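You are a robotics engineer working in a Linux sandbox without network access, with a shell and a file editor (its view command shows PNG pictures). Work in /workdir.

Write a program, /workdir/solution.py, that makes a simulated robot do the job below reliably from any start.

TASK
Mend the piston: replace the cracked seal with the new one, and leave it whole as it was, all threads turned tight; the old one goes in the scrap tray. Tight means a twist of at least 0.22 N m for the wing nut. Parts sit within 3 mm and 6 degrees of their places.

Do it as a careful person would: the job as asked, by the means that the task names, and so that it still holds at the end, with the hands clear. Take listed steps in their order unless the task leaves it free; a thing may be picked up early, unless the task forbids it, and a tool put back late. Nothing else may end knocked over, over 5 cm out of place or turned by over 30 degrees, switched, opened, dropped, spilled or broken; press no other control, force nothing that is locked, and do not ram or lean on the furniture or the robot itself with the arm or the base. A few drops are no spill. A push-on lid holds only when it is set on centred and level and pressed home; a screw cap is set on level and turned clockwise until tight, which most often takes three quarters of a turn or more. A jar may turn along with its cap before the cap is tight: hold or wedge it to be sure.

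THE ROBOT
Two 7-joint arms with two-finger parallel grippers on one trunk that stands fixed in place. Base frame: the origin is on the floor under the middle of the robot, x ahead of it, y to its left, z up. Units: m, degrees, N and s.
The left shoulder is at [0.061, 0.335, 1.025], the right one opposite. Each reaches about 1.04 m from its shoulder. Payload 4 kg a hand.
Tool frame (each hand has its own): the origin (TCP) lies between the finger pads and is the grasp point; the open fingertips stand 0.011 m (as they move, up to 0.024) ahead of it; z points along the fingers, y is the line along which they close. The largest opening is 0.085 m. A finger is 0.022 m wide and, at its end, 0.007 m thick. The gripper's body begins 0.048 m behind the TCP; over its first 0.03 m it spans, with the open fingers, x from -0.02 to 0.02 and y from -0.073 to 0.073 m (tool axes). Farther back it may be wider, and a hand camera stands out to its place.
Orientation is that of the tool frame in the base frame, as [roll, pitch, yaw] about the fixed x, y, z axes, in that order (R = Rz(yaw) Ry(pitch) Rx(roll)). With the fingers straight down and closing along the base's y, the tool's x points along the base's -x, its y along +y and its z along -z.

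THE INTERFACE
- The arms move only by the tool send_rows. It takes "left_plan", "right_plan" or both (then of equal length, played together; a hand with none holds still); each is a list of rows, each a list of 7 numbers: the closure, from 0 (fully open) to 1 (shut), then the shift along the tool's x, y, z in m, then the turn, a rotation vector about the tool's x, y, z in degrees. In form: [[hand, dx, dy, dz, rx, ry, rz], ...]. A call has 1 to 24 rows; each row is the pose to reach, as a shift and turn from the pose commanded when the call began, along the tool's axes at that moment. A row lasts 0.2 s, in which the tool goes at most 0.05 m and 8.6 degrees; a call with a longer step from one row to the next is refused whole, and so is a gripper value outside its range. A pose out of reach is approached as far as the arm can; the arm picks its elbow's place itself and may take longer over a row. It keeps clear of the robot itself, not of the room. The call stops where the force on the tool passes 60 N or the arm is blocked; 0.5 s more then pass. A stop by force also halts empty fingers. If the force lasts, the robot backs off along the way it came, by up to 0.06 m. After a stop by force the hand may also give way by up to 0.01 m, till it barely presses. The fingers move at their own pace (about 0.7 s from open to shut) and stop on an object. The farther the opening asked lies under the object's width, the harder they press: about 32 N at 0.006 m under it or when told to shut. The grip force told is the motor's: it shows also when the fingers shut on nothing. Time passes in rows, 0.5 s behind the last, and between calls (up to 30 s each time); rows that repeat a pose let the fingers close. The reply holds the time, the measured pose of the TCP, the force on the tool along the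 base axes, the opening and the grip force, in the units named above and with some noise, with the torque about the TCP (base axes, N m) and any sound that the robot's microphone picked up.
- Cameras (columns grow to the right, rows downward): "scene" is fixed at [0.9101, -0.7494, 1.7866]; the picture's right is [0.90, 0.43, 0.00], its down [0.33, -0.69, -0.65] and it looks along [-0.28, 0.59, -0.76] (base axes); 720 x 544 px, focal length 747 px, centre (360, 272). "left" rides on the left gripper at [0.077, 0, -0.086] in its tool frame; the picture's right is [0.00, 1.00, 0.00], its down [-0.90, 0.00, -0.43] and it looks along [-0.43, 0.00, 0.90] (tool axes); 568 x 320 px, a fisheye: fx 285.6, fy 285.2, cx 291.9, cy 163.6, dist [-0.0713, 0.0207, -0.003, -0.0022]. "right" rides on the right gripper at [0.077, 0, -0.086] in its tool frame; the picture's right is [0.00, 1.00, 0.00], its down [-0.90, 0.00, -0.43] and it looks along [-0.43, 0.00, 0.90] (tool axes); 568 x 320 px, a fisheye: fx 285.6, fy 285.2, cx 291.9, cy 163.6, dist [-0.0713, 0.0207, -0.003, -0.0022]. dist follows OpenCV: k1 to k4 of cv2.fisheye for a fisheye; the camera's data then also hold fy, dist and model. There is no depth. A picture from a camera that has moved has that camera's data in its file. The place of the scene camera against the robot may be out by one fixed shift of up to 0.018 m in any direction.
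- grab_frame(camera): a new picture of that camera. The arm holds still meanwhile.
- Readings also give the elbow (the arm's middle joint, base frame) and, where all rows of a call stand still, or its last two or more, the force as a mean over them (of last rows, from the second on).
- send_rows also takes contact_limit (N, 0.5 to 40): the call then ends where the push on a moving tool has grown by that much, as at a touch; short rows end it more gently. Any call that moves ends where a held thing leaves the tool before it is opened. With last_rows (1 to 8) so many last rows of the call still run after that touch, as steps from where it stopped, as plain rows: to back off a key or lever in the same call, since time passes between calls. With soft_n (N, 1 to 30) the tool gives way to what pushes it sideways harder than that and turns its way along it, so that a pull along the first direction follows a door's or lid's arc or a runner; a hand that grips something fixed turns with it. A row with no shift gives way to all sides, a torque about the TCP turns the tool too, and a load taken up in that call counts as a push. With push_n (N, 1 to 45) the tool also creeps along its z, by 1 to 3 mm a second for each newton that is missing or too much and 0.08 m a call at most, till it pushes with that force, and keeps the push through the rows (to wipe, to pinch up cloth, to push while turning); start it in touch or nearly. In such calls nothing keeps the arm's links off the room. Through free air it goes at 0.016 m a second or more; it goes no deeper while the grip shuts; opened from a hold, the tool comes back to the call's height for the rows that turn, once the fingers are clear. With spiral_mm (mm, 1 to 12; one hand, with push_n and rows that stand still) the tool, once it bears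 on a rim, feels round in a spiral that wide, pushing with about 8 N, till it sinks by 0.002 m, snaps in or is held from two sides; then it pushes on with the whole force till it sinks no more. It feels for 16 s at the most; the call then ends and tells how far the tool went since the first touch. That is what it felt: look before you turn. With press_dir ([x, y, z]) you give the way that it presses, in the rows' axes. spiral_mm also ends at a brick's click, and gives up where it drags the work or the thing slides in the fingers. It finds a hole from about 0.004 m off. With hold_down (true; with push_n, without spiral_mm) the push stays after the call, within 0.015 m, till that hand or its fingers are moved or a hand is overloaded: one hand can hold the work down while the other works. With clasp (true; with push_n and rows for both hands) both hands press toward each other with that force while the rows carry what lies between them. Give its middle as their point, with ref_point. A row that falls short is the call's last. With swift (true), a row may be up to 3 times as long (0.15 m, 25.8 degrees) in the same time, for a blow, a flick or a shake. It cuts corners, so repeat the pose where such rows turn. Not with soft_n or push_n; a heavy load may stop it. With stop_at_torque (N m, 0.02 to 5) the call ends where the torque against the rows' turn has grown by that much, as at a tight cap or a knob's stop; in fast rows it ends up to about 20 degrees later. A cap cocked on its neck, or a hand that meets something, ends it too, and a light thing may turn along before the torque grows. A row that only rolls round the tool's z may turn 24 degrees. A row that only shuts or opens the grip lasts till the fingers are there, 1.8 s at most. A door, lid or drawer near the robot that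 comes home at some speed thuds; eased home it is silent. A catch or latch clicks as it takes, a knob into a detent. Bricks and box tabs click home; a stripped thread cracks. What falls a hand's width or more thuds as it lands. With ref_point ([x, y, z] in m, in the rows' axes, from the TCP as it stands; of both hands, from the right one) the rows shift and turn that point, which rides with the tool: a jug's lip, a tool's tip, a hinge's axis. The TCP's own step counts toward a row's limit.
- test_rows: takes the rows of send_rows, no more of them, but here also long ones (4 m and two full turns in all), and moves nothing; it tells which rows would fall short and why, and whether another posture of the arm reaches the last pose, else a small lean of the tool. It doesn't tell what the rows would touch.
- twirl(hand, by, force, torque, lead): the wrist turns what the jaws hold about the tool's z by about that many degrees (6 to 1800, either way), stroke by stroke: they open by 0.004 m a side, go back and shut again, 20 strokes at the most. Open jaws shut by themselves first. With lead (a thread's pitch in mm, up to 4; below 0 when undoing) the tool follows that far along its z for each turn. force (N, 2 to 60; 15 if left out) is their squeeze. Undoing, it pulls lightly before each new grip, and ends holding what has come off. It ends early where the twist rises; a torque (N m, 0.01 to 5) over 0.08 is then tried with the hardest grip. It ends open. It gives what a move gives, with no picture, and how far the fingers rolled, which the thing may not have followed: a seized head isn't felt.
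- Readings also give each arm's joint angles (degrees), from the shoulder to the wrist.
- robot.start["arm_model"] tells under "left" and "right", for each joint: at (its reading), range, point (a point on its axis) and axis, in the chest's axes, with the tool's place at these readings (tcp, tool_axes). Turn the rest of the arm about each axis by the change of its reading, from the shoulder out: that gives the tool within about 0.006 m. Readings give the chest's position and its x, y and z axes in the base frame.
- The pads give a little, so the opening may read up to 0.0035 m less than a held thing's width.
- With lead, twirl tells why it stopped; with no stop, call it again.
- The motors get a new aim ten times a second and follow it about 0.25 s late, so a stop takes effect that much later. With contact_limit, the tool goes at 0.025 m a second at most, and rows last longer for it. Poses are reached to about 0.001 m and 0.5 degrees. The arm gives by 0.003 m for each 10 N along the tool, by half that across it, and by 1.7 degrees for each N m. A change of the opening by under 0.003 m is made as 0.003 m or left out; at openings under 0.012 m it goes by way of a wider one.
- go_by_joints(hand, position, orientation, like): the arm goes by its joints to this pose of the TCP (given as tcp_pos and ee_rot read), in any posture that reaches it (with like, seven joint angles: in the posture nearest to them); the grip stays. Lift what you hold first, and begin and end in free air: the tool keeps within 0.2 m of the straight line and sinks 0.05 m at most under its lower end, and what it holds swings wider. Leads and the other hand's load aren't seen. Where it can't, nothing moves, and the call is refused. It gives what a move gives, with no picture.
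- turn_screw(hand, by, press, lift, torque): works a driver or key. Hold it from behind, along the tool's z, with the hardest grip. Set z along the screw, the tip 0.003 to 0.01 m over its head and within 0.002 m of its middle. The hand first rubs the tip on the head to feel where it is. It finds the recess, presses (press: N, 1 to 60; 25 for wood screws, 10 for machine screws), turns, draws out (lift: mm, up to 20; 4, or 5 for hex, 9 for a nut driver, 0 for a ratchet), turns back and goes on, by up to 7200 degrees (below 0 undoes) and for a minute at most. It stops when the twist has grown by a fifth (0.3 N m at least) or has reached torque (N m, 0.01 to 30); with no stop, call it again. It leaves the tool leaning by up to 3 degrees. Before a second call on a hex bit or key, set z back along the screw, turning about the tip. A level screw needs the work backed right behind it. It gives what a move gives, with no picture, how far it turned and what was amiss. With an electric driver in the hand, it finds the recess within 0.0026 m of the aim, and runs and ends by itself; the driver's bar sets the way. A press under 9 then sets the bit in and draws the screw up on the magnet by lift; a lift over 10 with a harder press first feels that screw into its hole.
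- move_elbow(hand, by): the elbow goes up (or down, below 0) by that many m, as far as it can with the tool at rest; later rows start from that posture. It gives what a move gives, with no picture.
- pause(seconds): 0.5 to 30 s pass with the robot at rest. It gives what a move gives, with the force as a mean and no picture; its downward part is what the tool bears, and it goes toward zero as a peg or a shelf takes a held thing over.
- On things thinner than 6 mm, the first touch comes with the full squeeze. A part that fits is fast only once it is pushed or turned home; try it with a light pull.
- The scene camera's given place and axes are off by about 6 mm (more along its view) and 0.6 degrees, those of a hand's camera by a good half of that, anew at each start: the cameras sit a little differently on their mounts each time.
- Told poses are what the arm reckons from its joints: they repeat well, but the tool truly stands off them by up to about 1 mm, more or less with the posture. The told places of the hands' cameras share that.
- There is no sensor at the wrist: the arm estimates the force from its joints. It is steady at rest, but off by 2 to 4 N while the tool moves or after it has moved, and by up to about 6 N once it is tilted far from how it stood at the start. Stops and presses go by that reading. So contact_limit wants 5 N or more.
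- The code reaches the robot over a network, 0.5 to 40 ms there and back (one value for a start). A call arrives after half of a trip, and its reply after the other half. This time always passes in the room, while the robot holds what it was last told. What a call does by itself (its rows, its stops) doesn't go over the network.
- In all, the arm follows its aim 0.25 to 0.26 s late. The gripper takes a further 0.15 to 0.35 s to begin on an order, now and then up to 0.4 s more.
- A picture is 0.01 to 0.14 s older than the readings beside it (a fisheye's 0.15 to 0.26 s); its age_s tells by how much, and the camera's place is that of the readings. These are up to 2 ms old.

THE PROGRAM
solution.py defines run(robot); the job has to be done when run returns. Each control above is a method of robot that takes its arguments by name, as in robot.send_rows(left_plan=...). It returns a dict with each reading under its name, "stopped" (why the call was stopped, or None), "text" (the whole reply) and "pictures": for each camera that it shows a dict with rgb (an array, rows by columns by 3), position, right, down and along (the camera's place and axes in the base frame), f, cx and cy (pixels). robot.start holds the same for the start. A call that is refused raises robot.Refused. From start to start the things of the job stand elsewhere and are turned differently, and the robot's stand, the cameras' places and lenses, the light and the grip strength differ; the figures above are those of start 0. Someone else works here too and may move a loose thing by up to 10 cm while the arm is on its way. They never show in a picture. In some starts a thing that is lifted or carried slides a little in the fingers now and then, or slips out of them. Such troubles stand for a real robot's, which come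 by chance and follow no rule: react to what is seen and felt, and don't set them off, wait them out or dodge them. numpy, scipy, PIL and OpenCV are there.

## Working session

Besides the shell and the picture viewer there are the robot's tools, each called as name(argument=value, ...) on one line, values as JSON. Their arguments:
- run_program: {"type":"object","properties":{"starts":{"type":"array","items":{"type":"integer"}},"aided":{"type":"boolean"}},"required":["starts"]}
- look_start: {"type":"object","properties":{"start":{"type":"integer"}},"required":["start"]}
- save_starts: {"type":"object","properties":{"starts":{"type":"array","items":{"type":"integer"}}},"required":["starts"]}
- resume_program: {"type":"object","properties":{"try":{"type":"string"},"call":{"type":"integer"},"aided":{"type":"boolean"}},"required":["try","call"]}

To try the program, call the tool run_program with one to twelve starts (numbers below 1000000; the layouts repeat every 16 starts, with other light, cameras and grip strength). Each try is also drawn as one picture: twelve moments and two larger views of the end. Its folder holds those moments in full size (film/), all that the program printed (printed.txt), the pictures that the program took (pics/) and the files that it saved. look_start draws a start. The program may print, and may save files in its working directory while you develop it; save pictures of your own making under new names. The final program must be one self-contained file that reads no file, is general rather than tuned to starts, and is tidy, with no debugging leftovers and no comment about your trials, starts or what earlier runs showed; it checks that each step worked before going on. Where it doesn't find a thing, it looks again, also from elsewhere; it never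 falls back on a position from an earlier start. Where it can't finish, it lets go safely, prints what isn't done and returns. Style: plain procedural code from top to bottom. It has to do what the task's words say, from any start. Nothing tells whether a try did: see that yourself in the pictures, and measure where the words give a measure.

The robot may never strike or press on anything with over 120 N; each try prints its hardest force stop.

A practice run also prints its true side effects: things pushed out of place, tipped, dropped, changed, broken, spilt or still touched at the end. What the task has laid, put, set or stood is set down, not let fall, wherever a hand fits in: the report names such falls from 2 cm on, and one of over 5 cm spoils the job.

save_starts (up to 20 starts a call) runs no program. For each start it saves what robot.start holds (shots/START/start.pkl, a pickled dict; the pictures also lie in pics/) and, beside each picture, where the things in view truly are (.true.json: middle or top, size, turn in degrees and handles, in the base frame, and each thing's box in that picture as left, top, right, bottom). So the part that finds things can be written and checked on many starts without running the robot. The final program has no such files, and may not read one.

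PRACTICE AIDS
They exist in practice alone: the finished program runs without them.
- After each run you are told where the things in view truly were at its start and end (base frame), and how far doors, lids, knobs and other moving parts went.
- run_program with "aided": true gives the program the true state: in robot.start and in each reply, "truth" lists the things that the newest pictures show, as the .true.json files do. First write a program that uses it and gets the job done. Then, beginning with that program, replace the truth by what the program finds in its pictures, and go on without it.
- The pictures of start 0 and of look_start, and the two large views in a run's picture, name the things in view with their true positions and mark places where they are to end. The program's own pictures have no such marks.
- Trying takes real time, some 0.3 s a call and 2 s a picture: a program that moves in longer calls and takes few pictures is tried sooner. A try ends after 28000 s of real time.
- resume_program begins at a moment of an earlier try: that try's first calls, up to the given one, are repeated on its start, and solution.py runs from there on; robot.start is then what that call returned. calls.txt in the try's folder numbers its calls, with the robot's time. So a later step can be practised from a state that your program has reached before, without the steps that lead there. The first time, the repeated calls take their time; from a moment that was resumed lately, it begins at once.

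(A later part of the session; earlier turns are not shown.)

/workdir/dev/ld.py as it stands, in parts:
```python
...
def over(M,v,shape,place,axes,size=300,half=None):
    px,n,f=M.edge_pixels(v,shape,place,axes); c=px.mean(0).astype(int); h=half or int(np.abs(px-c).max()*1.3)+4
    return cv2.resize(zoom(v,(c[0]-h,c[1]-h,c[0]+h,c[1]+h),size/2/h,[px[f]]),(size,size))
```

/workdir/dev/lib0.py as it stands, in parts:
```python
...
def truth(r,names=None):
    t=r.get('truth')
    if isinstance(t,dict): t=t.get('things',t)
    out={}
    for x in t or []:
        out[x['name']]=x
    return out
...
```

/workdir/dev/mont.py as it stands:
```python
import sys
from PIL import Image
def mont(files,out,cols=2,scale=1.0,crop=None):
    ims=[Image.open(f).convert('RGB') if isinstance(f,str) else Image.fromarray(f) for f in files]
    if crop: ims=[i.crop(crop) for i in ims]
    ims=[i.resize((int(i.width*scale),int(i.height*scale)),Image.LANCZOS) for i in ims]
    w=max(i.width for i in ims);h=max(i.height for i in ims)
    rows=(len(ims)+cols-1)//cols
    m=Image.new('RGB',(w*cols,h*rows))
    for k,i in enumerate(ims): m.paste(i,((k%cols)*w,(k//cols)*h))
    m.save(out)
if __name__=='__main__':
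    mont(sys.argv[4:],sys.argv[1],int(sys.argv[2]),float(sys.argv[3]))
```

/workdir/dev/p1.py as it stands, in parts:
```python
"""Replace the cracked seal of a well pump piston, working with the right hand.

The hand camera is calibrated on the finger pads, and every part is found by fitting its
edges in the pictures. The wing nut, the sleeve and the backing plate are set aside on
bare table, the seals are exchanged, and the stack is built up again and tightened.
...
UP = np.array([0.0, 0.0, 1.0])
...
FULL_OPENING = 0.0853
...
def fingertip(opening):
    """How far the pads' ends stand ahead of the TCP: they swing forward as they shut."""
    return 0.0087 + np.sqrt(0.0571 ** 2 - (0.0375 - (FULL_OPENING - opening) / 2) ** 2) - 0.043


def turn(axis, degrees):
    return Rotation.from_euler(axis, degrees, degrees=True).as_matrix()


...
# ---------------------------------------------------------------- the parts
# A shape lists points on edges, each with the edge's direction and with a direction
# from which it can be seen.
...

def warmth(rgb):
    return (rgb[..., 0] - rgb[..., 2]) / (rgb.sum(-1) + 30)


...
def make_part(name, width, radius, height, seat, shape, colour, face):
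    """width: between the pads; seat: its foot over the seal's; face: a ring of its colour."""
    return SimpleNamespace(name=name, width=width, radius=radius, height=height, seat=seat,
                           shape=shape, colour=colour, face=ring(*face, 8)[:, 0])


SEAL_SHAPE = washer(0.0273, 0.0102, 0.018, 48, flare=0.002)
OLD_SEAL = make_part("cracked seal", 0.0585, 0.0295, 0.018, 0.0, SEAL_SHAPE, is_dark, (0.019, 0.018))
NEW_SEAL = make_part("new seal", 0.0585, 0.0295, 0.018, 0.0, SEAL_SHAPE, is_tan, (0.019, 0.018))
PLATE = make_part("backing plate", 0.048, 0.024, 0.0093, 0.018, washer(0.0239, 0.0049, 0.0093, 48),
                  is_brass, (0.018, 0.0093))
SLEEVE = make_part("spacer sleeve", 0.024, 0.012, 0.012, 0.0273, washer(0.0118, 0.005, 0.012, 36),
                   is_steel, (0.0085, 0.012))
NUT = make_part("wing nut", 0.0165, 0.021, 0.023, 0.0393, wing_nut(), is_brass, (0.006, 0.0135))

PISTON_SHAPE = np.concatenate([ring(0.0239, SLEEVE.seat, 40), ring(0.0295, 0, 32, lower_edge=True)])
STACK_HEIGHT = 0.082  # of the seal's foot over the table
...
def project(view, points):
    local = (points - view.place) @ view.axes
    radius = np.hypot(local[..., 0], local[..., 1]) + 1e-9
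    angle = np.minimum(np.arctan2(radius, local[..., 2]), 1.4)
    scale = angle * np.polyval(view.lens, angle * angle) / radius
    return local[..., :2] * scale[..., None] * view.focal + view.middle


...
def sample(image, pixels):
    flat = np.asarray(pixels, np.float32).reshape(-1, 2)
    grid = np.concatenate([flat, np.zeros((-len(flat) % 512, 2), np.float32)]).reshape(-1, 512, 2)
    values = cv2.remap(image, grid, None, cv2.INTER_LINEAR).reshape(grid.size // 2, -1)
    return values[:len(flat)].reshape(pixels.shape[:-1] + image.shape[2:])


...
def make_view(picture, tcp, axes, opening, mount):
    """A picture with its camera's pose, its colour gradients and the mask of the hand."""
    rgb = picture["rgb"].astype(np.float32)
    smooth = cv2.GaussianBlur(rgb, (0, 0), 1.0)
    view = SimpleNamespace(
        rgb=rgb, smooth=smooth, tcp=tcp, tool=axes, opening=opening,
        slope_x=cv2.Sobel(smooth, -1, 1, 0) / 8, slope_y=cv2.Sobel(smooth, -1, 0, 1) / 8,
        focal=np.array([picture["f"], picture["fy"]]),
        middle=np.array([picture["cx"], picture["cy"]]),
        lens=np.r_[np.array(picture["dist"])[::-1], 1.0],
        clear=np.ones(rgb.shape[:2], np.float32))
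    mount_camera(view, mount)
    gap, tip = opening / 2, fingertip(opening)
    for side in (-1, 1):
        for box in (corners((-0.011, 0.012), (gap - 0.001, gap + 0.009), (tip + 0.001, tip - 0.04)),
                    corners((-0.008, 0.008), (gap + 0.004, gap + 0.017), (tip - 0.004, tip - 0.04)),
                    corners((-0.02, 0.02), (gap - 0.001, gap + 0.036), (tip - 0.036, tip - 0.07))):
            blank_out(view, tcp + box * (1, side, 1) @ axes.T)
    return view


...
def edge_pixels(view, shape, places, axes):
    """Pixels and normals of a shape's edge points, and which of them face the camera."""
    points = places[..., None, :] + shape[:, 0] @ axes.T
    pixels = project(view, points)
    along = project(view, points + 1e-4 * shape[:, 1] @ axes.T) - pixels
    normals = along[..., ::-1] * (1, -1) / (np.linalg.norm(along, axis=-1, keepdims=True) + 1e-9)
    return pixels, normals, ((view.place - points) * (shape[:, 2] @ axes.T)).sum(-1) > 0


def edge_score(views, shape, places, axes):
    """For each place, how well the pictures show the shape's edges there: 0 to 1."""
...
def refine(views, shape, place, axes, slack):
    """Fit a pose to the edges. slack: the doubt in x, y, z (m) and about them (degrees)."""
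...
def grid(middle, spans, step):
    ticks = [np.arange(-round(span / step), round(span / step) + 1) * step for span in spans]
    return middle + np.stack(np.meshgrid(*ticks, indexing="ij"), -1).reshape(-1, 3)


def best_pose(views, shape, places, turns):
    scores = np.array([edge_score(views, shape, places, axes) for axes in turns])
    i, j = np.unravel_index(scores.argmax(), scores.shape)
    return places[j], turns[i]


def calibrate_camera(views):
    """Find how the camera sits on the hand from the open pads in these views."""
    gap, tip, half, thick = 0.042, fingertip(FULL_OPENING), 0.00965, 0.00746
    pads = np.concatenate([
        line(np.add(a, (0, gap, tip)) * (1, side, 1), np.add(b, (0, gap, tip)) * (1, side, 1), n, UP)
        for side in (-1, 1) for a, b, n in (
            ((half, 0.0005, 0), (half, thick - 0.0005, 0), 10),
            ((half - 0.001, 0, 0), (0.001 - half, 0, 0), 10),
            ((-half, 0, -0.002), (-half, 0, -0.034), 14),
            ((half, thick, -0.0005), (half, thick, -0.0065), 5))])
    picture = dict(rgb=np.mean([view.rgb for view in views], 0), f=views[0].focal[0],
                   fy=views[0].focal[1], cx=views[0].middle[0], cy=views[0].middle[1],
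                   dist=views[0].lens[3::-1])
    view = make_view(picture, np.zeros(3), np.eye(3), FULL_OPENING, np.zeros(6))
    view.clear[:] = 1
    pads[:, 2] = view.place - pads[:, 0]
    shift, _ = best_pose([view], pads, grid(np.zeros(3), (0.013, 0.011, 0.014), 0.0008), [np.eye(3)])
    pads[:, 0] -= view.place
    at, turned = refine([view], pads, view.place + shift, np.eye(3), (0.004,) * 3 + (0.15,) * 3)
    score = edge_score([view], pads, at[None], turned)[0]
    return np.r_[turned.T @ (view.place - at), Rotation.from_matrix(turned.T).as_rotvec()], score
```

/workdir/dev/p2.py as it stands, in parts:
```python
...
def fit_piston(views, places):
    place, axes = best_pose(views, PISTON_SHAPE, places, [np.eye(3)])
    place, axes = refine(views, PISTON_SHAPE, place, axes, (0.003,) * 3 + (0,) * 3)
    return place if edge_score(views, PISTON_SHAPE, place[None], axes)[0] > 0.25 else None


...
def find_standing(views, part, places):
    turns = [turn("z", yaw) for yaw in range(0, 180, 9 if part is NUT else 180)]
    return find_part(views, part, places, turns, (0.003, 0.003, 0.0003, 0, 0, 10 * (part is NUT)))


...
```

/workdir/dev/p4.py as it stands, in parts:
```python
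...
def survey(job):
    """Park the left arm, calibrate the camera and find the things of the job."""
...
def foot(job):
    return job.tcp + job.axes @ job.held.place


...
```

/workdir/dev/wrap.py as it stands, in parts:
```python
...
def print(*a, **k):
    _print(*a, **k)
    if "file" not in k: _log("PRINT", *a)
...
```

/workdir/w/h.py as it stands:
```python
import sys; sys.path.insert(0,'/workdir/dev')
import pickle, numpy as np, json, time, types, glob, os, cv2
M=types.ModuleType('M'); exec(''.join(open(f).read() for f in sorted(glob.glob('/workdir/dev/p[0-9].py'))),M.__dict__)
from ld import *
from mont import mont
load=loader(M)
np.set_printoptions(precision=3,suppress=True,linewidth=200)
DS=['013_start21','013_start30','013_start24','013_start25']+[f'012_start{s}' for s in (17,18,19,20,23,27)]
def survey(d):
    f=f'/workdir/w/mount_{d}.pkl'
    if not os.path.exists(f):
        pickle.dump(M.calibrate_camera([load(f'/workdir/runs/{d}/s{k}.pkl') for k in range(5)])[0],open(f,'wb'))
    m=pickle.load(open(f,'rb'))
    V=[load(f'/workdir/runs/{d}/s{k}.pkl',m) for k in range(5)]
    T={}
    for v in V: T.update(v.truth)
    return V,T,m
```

View /workdir/w/a.png

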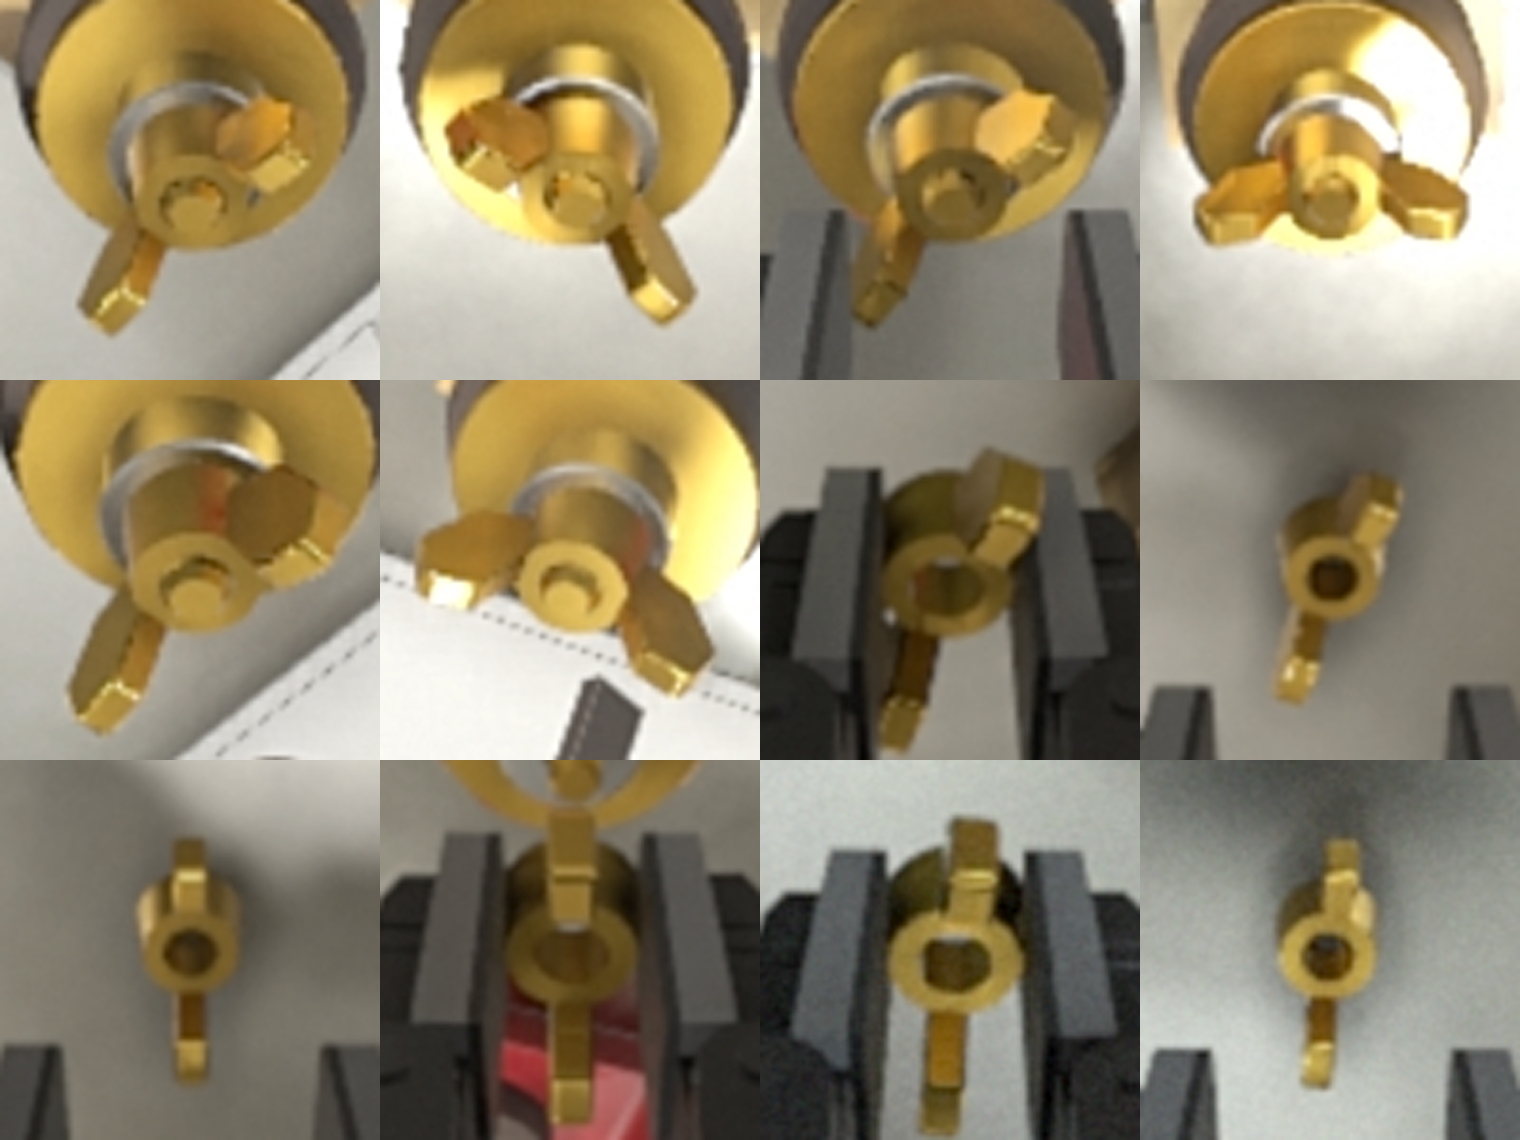

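```bash
cd /workdir/dev; python3 - <<'E'
s=open('p1.py').read()
a=s.index('# A shape lists'); b=s.index('def warmth')
s=s[:a]+'''# A shape lists points on edges, each with the edge's direction and the normals of the
# two faces that meet there.

def circle(radius, height, count):
    angle = (np.arange(count) + 0.5) * 2 * np.pi / count
    return np.stack([radius * np.cos(angle), radius * np.sin(angle), 0 * angle + height], 1)


def ring(radius, height, count, face=1, wall=1):
    """The edge between a level face that looks up (1) or down (-1) and a round wall."""
    out = circle(1, 0, count)
    return np.stack([circle(radius, height, count), np.cross(UP, out),
                     np.tile(face * UP, (count, 1)), wall * out], 1)


def line(start, end, count, one_face, other_face):
    start, end = np.array(start, float), np.array(end, float)
    along = (end - start) / np.linalg.norm(end - start)
    return np.array([(start + (end - start) * (k + 0.5) / count, along, one_face, other_face)
                     for k in range(count)], float)


def washer(top, bottom, bore, height, count):
    return np.concatenate([ring(top, height, count), ring(bore, height, count // 2, wall=0),
                           ring(bottom, 0, count // 2, face=-1)])


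def wing_nut(hub=(0.0078, 0.0088, 0.0042, 0.0135), half=0.0023, ear=((0.0085, 0.005), (0.013, 0.007), (0.019, 0.0135), (0.0205, 0.019),
           (0.018, 0.0228), (0.0118, 0.022), (0.0085, 0.0145))):
    edges = [washer(*hub, 24)]
    for end in (-1, 1):
        outline = np.array([(end * r, 0, z) for r, z in ear])
        rims = np.cross((0, end, 0), np.diff(outline, axis=0))
        for k, rim in enumerate(rims):
            for side in np.array([(0, -1, 0), (0, 1, 0)]):
                edges.append(line(outline[k] + half * side, outline[k + 1] + half * side, 2, side, rim))
            if k > 0:
                edges.append(line(outline[k] - half * side, outline[k] + half * side, 1, rims[k - 1], rim))
    return np.concatenate(edges)


'''+s[b:]
s=s.replace("face=ring(*face, 8)[:, 0]","face=circle(*face, 8)")
s=s.replace("washer(0.0273, 0.0102, 0.018, 48, flare=0.002)","washer(0.0273, 0.0293, 0.0102, 0.018, 48)")
s=s.replace("washer(0.0239, 0.0049, 0.0093, 48)","washer(0.0239, 0.0239, 0.0049, 0.0093, 48)").replace("washer(0.0118, 0.005, 0.012, 36)","washer(0.0118, 0.0118, 0.005, 0.012, 36)")
s=s.replace("ring(0.0295, 0, 32, lower_edge=True)","ring(0.0295, 0, 32, face=-1)")
s=s.replace("""    return pixels, normals, ((view.place - points) * (shape[:, 2] @ axes.T)).sum(-1) > 0
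""","""    sight = (view.place - points)[..., None, :]
    return pixels, normals, ((sight * (shape[:, 2:] @ axes.T)).sum(-1) > 0).any(-1)
""")
s=s.replace("* (1, side, 1), n, UP)","* (1, side, 1), n, UP, UP)")
s=s.replace("return 0.0087 + np.sqrt(0.0571 ** 2 - (0.0375 - (FULL_OPENING - opening) / 2) ** 2) - 0.043","return np.sqrt(0.0571 ** 2 - (0.0375 - (FULL_OPENING - opening) / 2) ** 2) - 0.032")
s=s.replace("gap, tip = opening / 2, fingertip(opening)\n    for side","gap, tip = opening / 2, fingertip(opening) - 0.0023\n    for side")
s=s.replace("0.042, fingertip(FULL_OPENING), 0.00965","0.042, 0.00876, 0.00965")
open('p1.py','w').write(s)
import re
for f in ('p2.py','p3.py','p4.py'):
    s=open(f).read()
    s=re.sub(r"ring\(([^()]*)\)\[:, 0\]",r"circle(\1)",s)
    open(f,'w').write(s)
E
grep -n "ring(\|circle(" p[234].py; cd ../w; cat > t.py <<'E'
from h import *
print(M.fingertip(M.FULL_OPENING))
data=[]
for d in DS[:4]:
    V,T,m=survey(d); p=foot(T['cracked seal'])
    P=[load(f'/workdir/runs/{d}/p{k}.pkl',m) for k in range(11)]
    q=M.fit_piston(P,M.grid(p,(.003,)*3,.001))
    data.append((P,q+M.NUT.seat*M.UP,M.turn('z',-43)))
for f in ('014_start17/v072','014_start17/v187','014_start30/v078'):
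    r=pickle.load(open(f'/workdir/runs/{f}.pkl','rb')); v=load(f'/workdir/runs/{f}.pkl',r['mount']); t=v.truth['wing nut']
    q,a=M.find_standing([v],M.NUT,M.grid(foot(t),(.004,.004,0),.0005)); data.append(([v,v],q,a))
x=np.array([7.8,8.8,4.2,13.5,2.3, 8.5,5,13,7,19,13.5,20.5,19,18,22.8,11.8,22,8.5,14.5])
def shape(x): x=x/1000; return M.wing_nut(x[:4],x[4],x[5:].reshape(-1,2))
def f(x):
    sh=shape(x); return sum(len(P)*M.edge_score(P,sh,q[None],a)[0] for P,q,a in data)/sum(len(P) for P,_,_ in data)
best=f(x); print(best); rng=np.random.default_rng(0)
for step in (1,.6,.3,.15):
  for rep in range(2):
    for i in range(len(x)):
        for s in (step,-step,2*step,-2*step):
            y=x.copy(); y[i]+=s; v=f(y)
            if v>best: best,x=v,y
  print(step,round(best,3),x.round(1).tolist())
ims=[over(M,data[2][0][k],shape(x),data[2][1],data[2][2],380) for k in (1,2,5,8,9,10)]+[over(M,d[0][0],shape(x),d[1],d[2],380) for d in data[4:6]]
mont(ims,'a.png',4)
E
python3 t.py
```

```text
p2.py:28:    band = circle(0.028, 0.009, 12)
p3.py:29:def bearing(place):
p3.py:36:    lowest = bearing(tcp) - 342.5
p3.py:112:            points += [job.piston + circle(radius, height, 24) for height in heights]
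p3.py:118:            points += [pose[0] + circle(other.radius, other.height, 16)]
p3.py:134:        if np.linalg.norm(wrists - SHOULDER, axis=1).max() > 0.722 or not -315 < yaw - bearing(tcp) < -5:
p4.py:58:    job.home_yaw = bearing(job.piston) - 25
p4.py:176:        blank_out(view, foot(job) + np.concatenate([circle(0.033, z, 12) for z in (0, 0.02)]))
0.011059958197843153
0.3112822458021266
1 0.363 [4.8, 8.8, 5.2, 13.5, 2.3, 12.5, 6.0, 16.0, 9.0, 19.0, 14.5, 20.5, 18.0, 18.0, 22.8, 11.8, 21.0, 8.5, 14.5]
0.6 0.374 [4.8, 8.8, 4.6, 12.9, 2.3, 11.3, 4.8, 16.6, 9.6, 19.0, 14.5, 20.5, 18.0, 18.6, 22.8, 11.2, 21.0, 7.9, 14.5]
0.3 0.378 [4.5, 8.8, 4.6, 12.9, 2.6, 11.6, 4.8, 16.6, 9.9, 19.0, 14.2, 20.5, 17.7, 18.3, 22.8, 11.5, 21.0, 7.9, 13.9]
0.15 0.381 [4.6, 8.8, 4.8, 13.0, 2.4, 11.5, 4.6, 17.0, 10.0, 19.0, 13.9, 20.5, 17.4, 18.2, 22.8, 11.4, 21.0, 7.8, 13.9]
```

View /workdir/w/a.png

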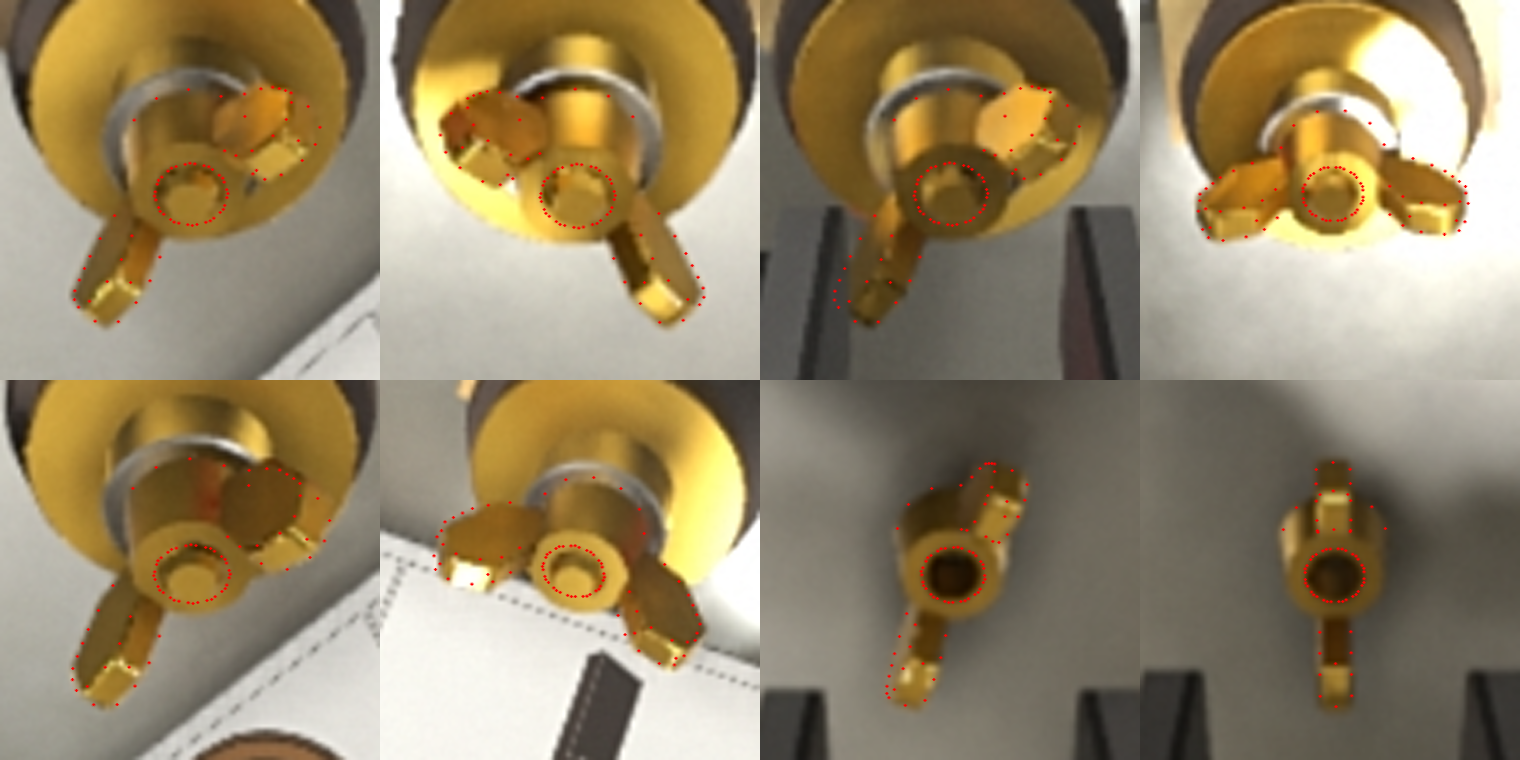

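```bash
cd /workdir/w; cat > t.py <<'E'
from h import *
X,Z=np.meshgrid(np.arange(-25,25,.0667),np.arange(27,-3,-.0667)); acc=[];top=[]
X2,Y2=np.meshgrid(np.arange(-25,25,.0667),np.arange(15,-15,-.0667))
for d in DS[:4]:
    V,T,m=survey(d); p=foot(T['cracked seal'])
    P=[load(f'/workdir/runs/{d}/p{k}.pkl',m) for k in range(11)]
    q=M.fit_piston(P,M.grid(p,(.003,)*3,.001))+M.NUT.seat*M.UP; R=M.turn('z',-43)
    for v in P:
        c=(v.place-q)@R; s=np.sign(c[1])
        g=np.hypot(v.slope_x,v.slope_y).sum(-1)
        top.append(M.sample(g,M.project(v,q+np.stack([X2,Y2,0*X2+13.3],-1)/1000@R.T)))
        if abs(c[1])/np.linalg.norm(c)>0.3:
            px=M.project(v,q+np.stack([X,0*X+s*2.3,Z],-1)/1000@R.T)
            acc.append((M.sample(v.rgb,px),M.sample(g,px),abs(c[1])/np.linalg.norm(c)))
print(len(acc))
def ticks(im,y0):
    im=im.copy()
    for x in range(-25,25,5):
        for z in range(-15,30,5): cv2.circle(im,(int((x+25)*15),int((y0-z)*15)),2,(255,0,0),-1)
    return im
g=np.mean([np.minimum(a[1],40) for a in acc],0); g=(g+g[:,::-1])/2
t=np.mean(np.minimum(top,40),0)
acc.sort(key=lambda a:-a[2])
n=lambda g: np.dstack([np.uint8(255*g/g.max())]*3)
mont([ticks(n(g),27),ticks(n(t),15)]+[ticks(acc[k][0].astype(np.uint8),27) for k in (0,1,4,6)],'a.png',2)
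E
python3 t.py
```

```text
26
```

View /workdir/w/a.png

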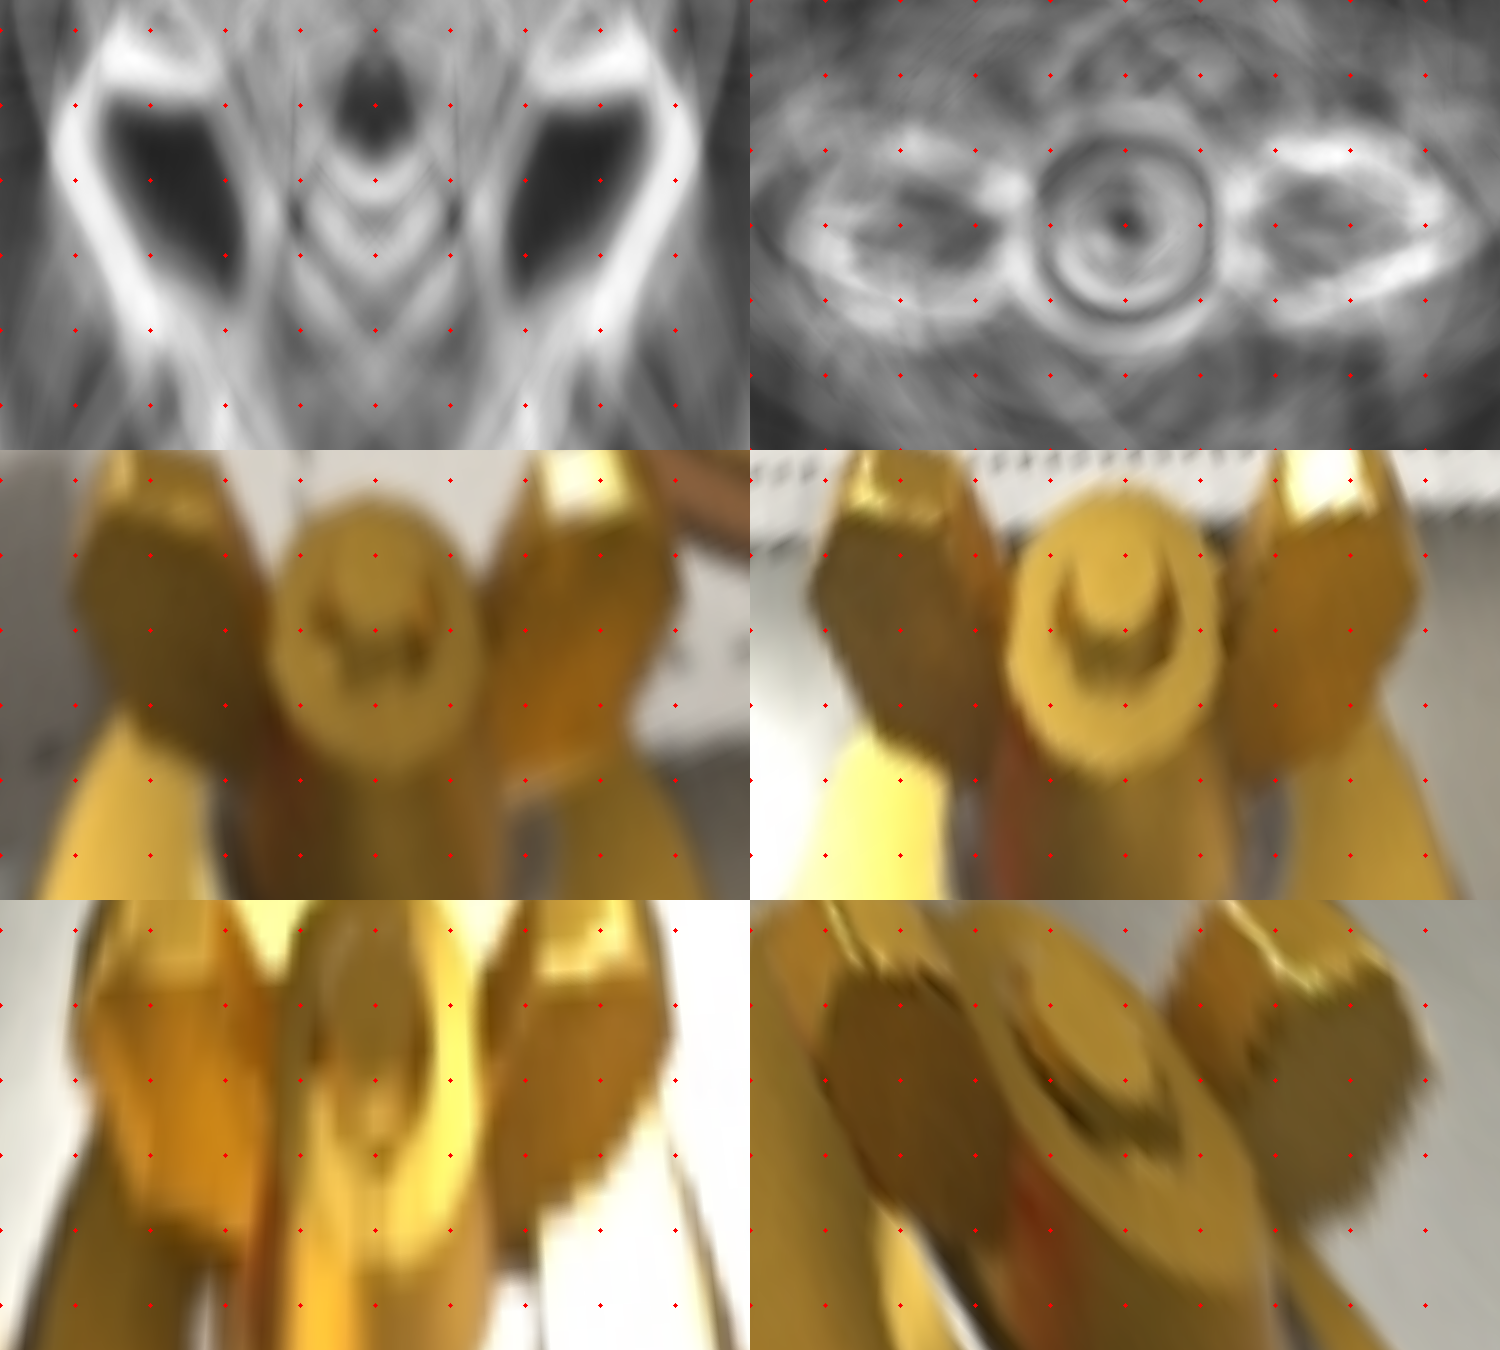

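```bash
cd /workdir/w; cat > t.py <<'E'
from h import *
data=[]
for d in DS[:4]:
    V,T,m=survey(d); p=foot(T['cracked seal'])
    P=[load(f'/workdir/runs/{d}/p{k}.pkl',m) for k in range(11)]
    q=M.fit_piston(P,M.grid(p,(.003,)*3,.001))
    data.append((P,q+M.NUT.seat*M.UP,M.turn('z',-43)))
x0=np.array([7.2,8.8,4.3,13.0,2.3, 8.7,4.8,15.5,8.2,20.4,17.3,17.8,22.6,11.3,21.3,7.2,13]); x=x0.copy()
def shape(x): x=x/1000; return M.wing_nut(x[:4],x[4],x[5:].reshape(-1,2))
def f(x):
    sh=shape(x); return sum(len(P)*M.edge_score(P,sh,q[None],a)[0] for P,q,a in data)/sum(len(P) for P,_,_ in data)-0.001*((x-x0)**2).sum()
best=f(x); print(best)
for step in (.3,.15):
  for rep in range(2):
    for i in range(len(x)):
        for s in (step,-step):
            y=x.copy(); y[i]+=s; v=f(y)
            if v>best: best,x=v,y
  print(step,round(best,3),x.round(1).tolist())
sh=shape(x); ims=[]
for f in ('014_start17/v066','014_start17/v072','014_start17/v187','014_start17/v195','014_start30/v066','014_start30/v072','014_start30/v078'):
    r=pickle.load(open(f'/workdir/runs/{f}.pkl','rb')); v=load(f'/workdir/runs/{f}.pkl',r['mount']); t=v.truth['wing nut']
    q,a=M.best_pose([v],sh,M.grid(foot(t),(.004,.002,.004),.0005),[M.turn('z',t['yaw'])])
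    q,a=M.refine([v],sh,q,a,(.002,)*3+(0,0,4)); print(f,(q-foot(t))*1000,M.edge_score([v],sh,q[None],a))
    ims.append(over(M,v,sh,q,a,380))
mont(ims,'a.png',4)
E
python3 t.py
```

```text
0.34850880265810674
0.3 0.36 [7.2, 8.8, 4.6, 12.7, 2.3, 9.3, 4.8, 16.1, 8.2, 20.4, 17.3, 18.1, 22.6, 11.3, 21.3, 7.5, 13.0]
0.15 0.362 [7.0, 8.8, 4.6, 12.5, 2.4, 9.5, 5.0, 16.1, 8.5, 20.4, 17.4, 18.1, 22.8, 11.5, 21.3, 7.5, 13.0]
014_start17/v066 [ 1.424 -0.879  0.653] [0.321]
014_start17/v072 [-0.245 -0.344  1.726] [0.403]
014_start17/v187 [ 1.214 -0.338  1.588] [0.432]
014_start17/v195 [ 0.265  0.069 -0.054] [0.343]
014_start30/v066 [ 0.779 -0.44   0.377] [0.431]
014_start30/v072 [ 0.303 -0.727 -0.704] [0.422]
014_start30/v078 [-0.571 -0.385  1.522] [0.472]
```

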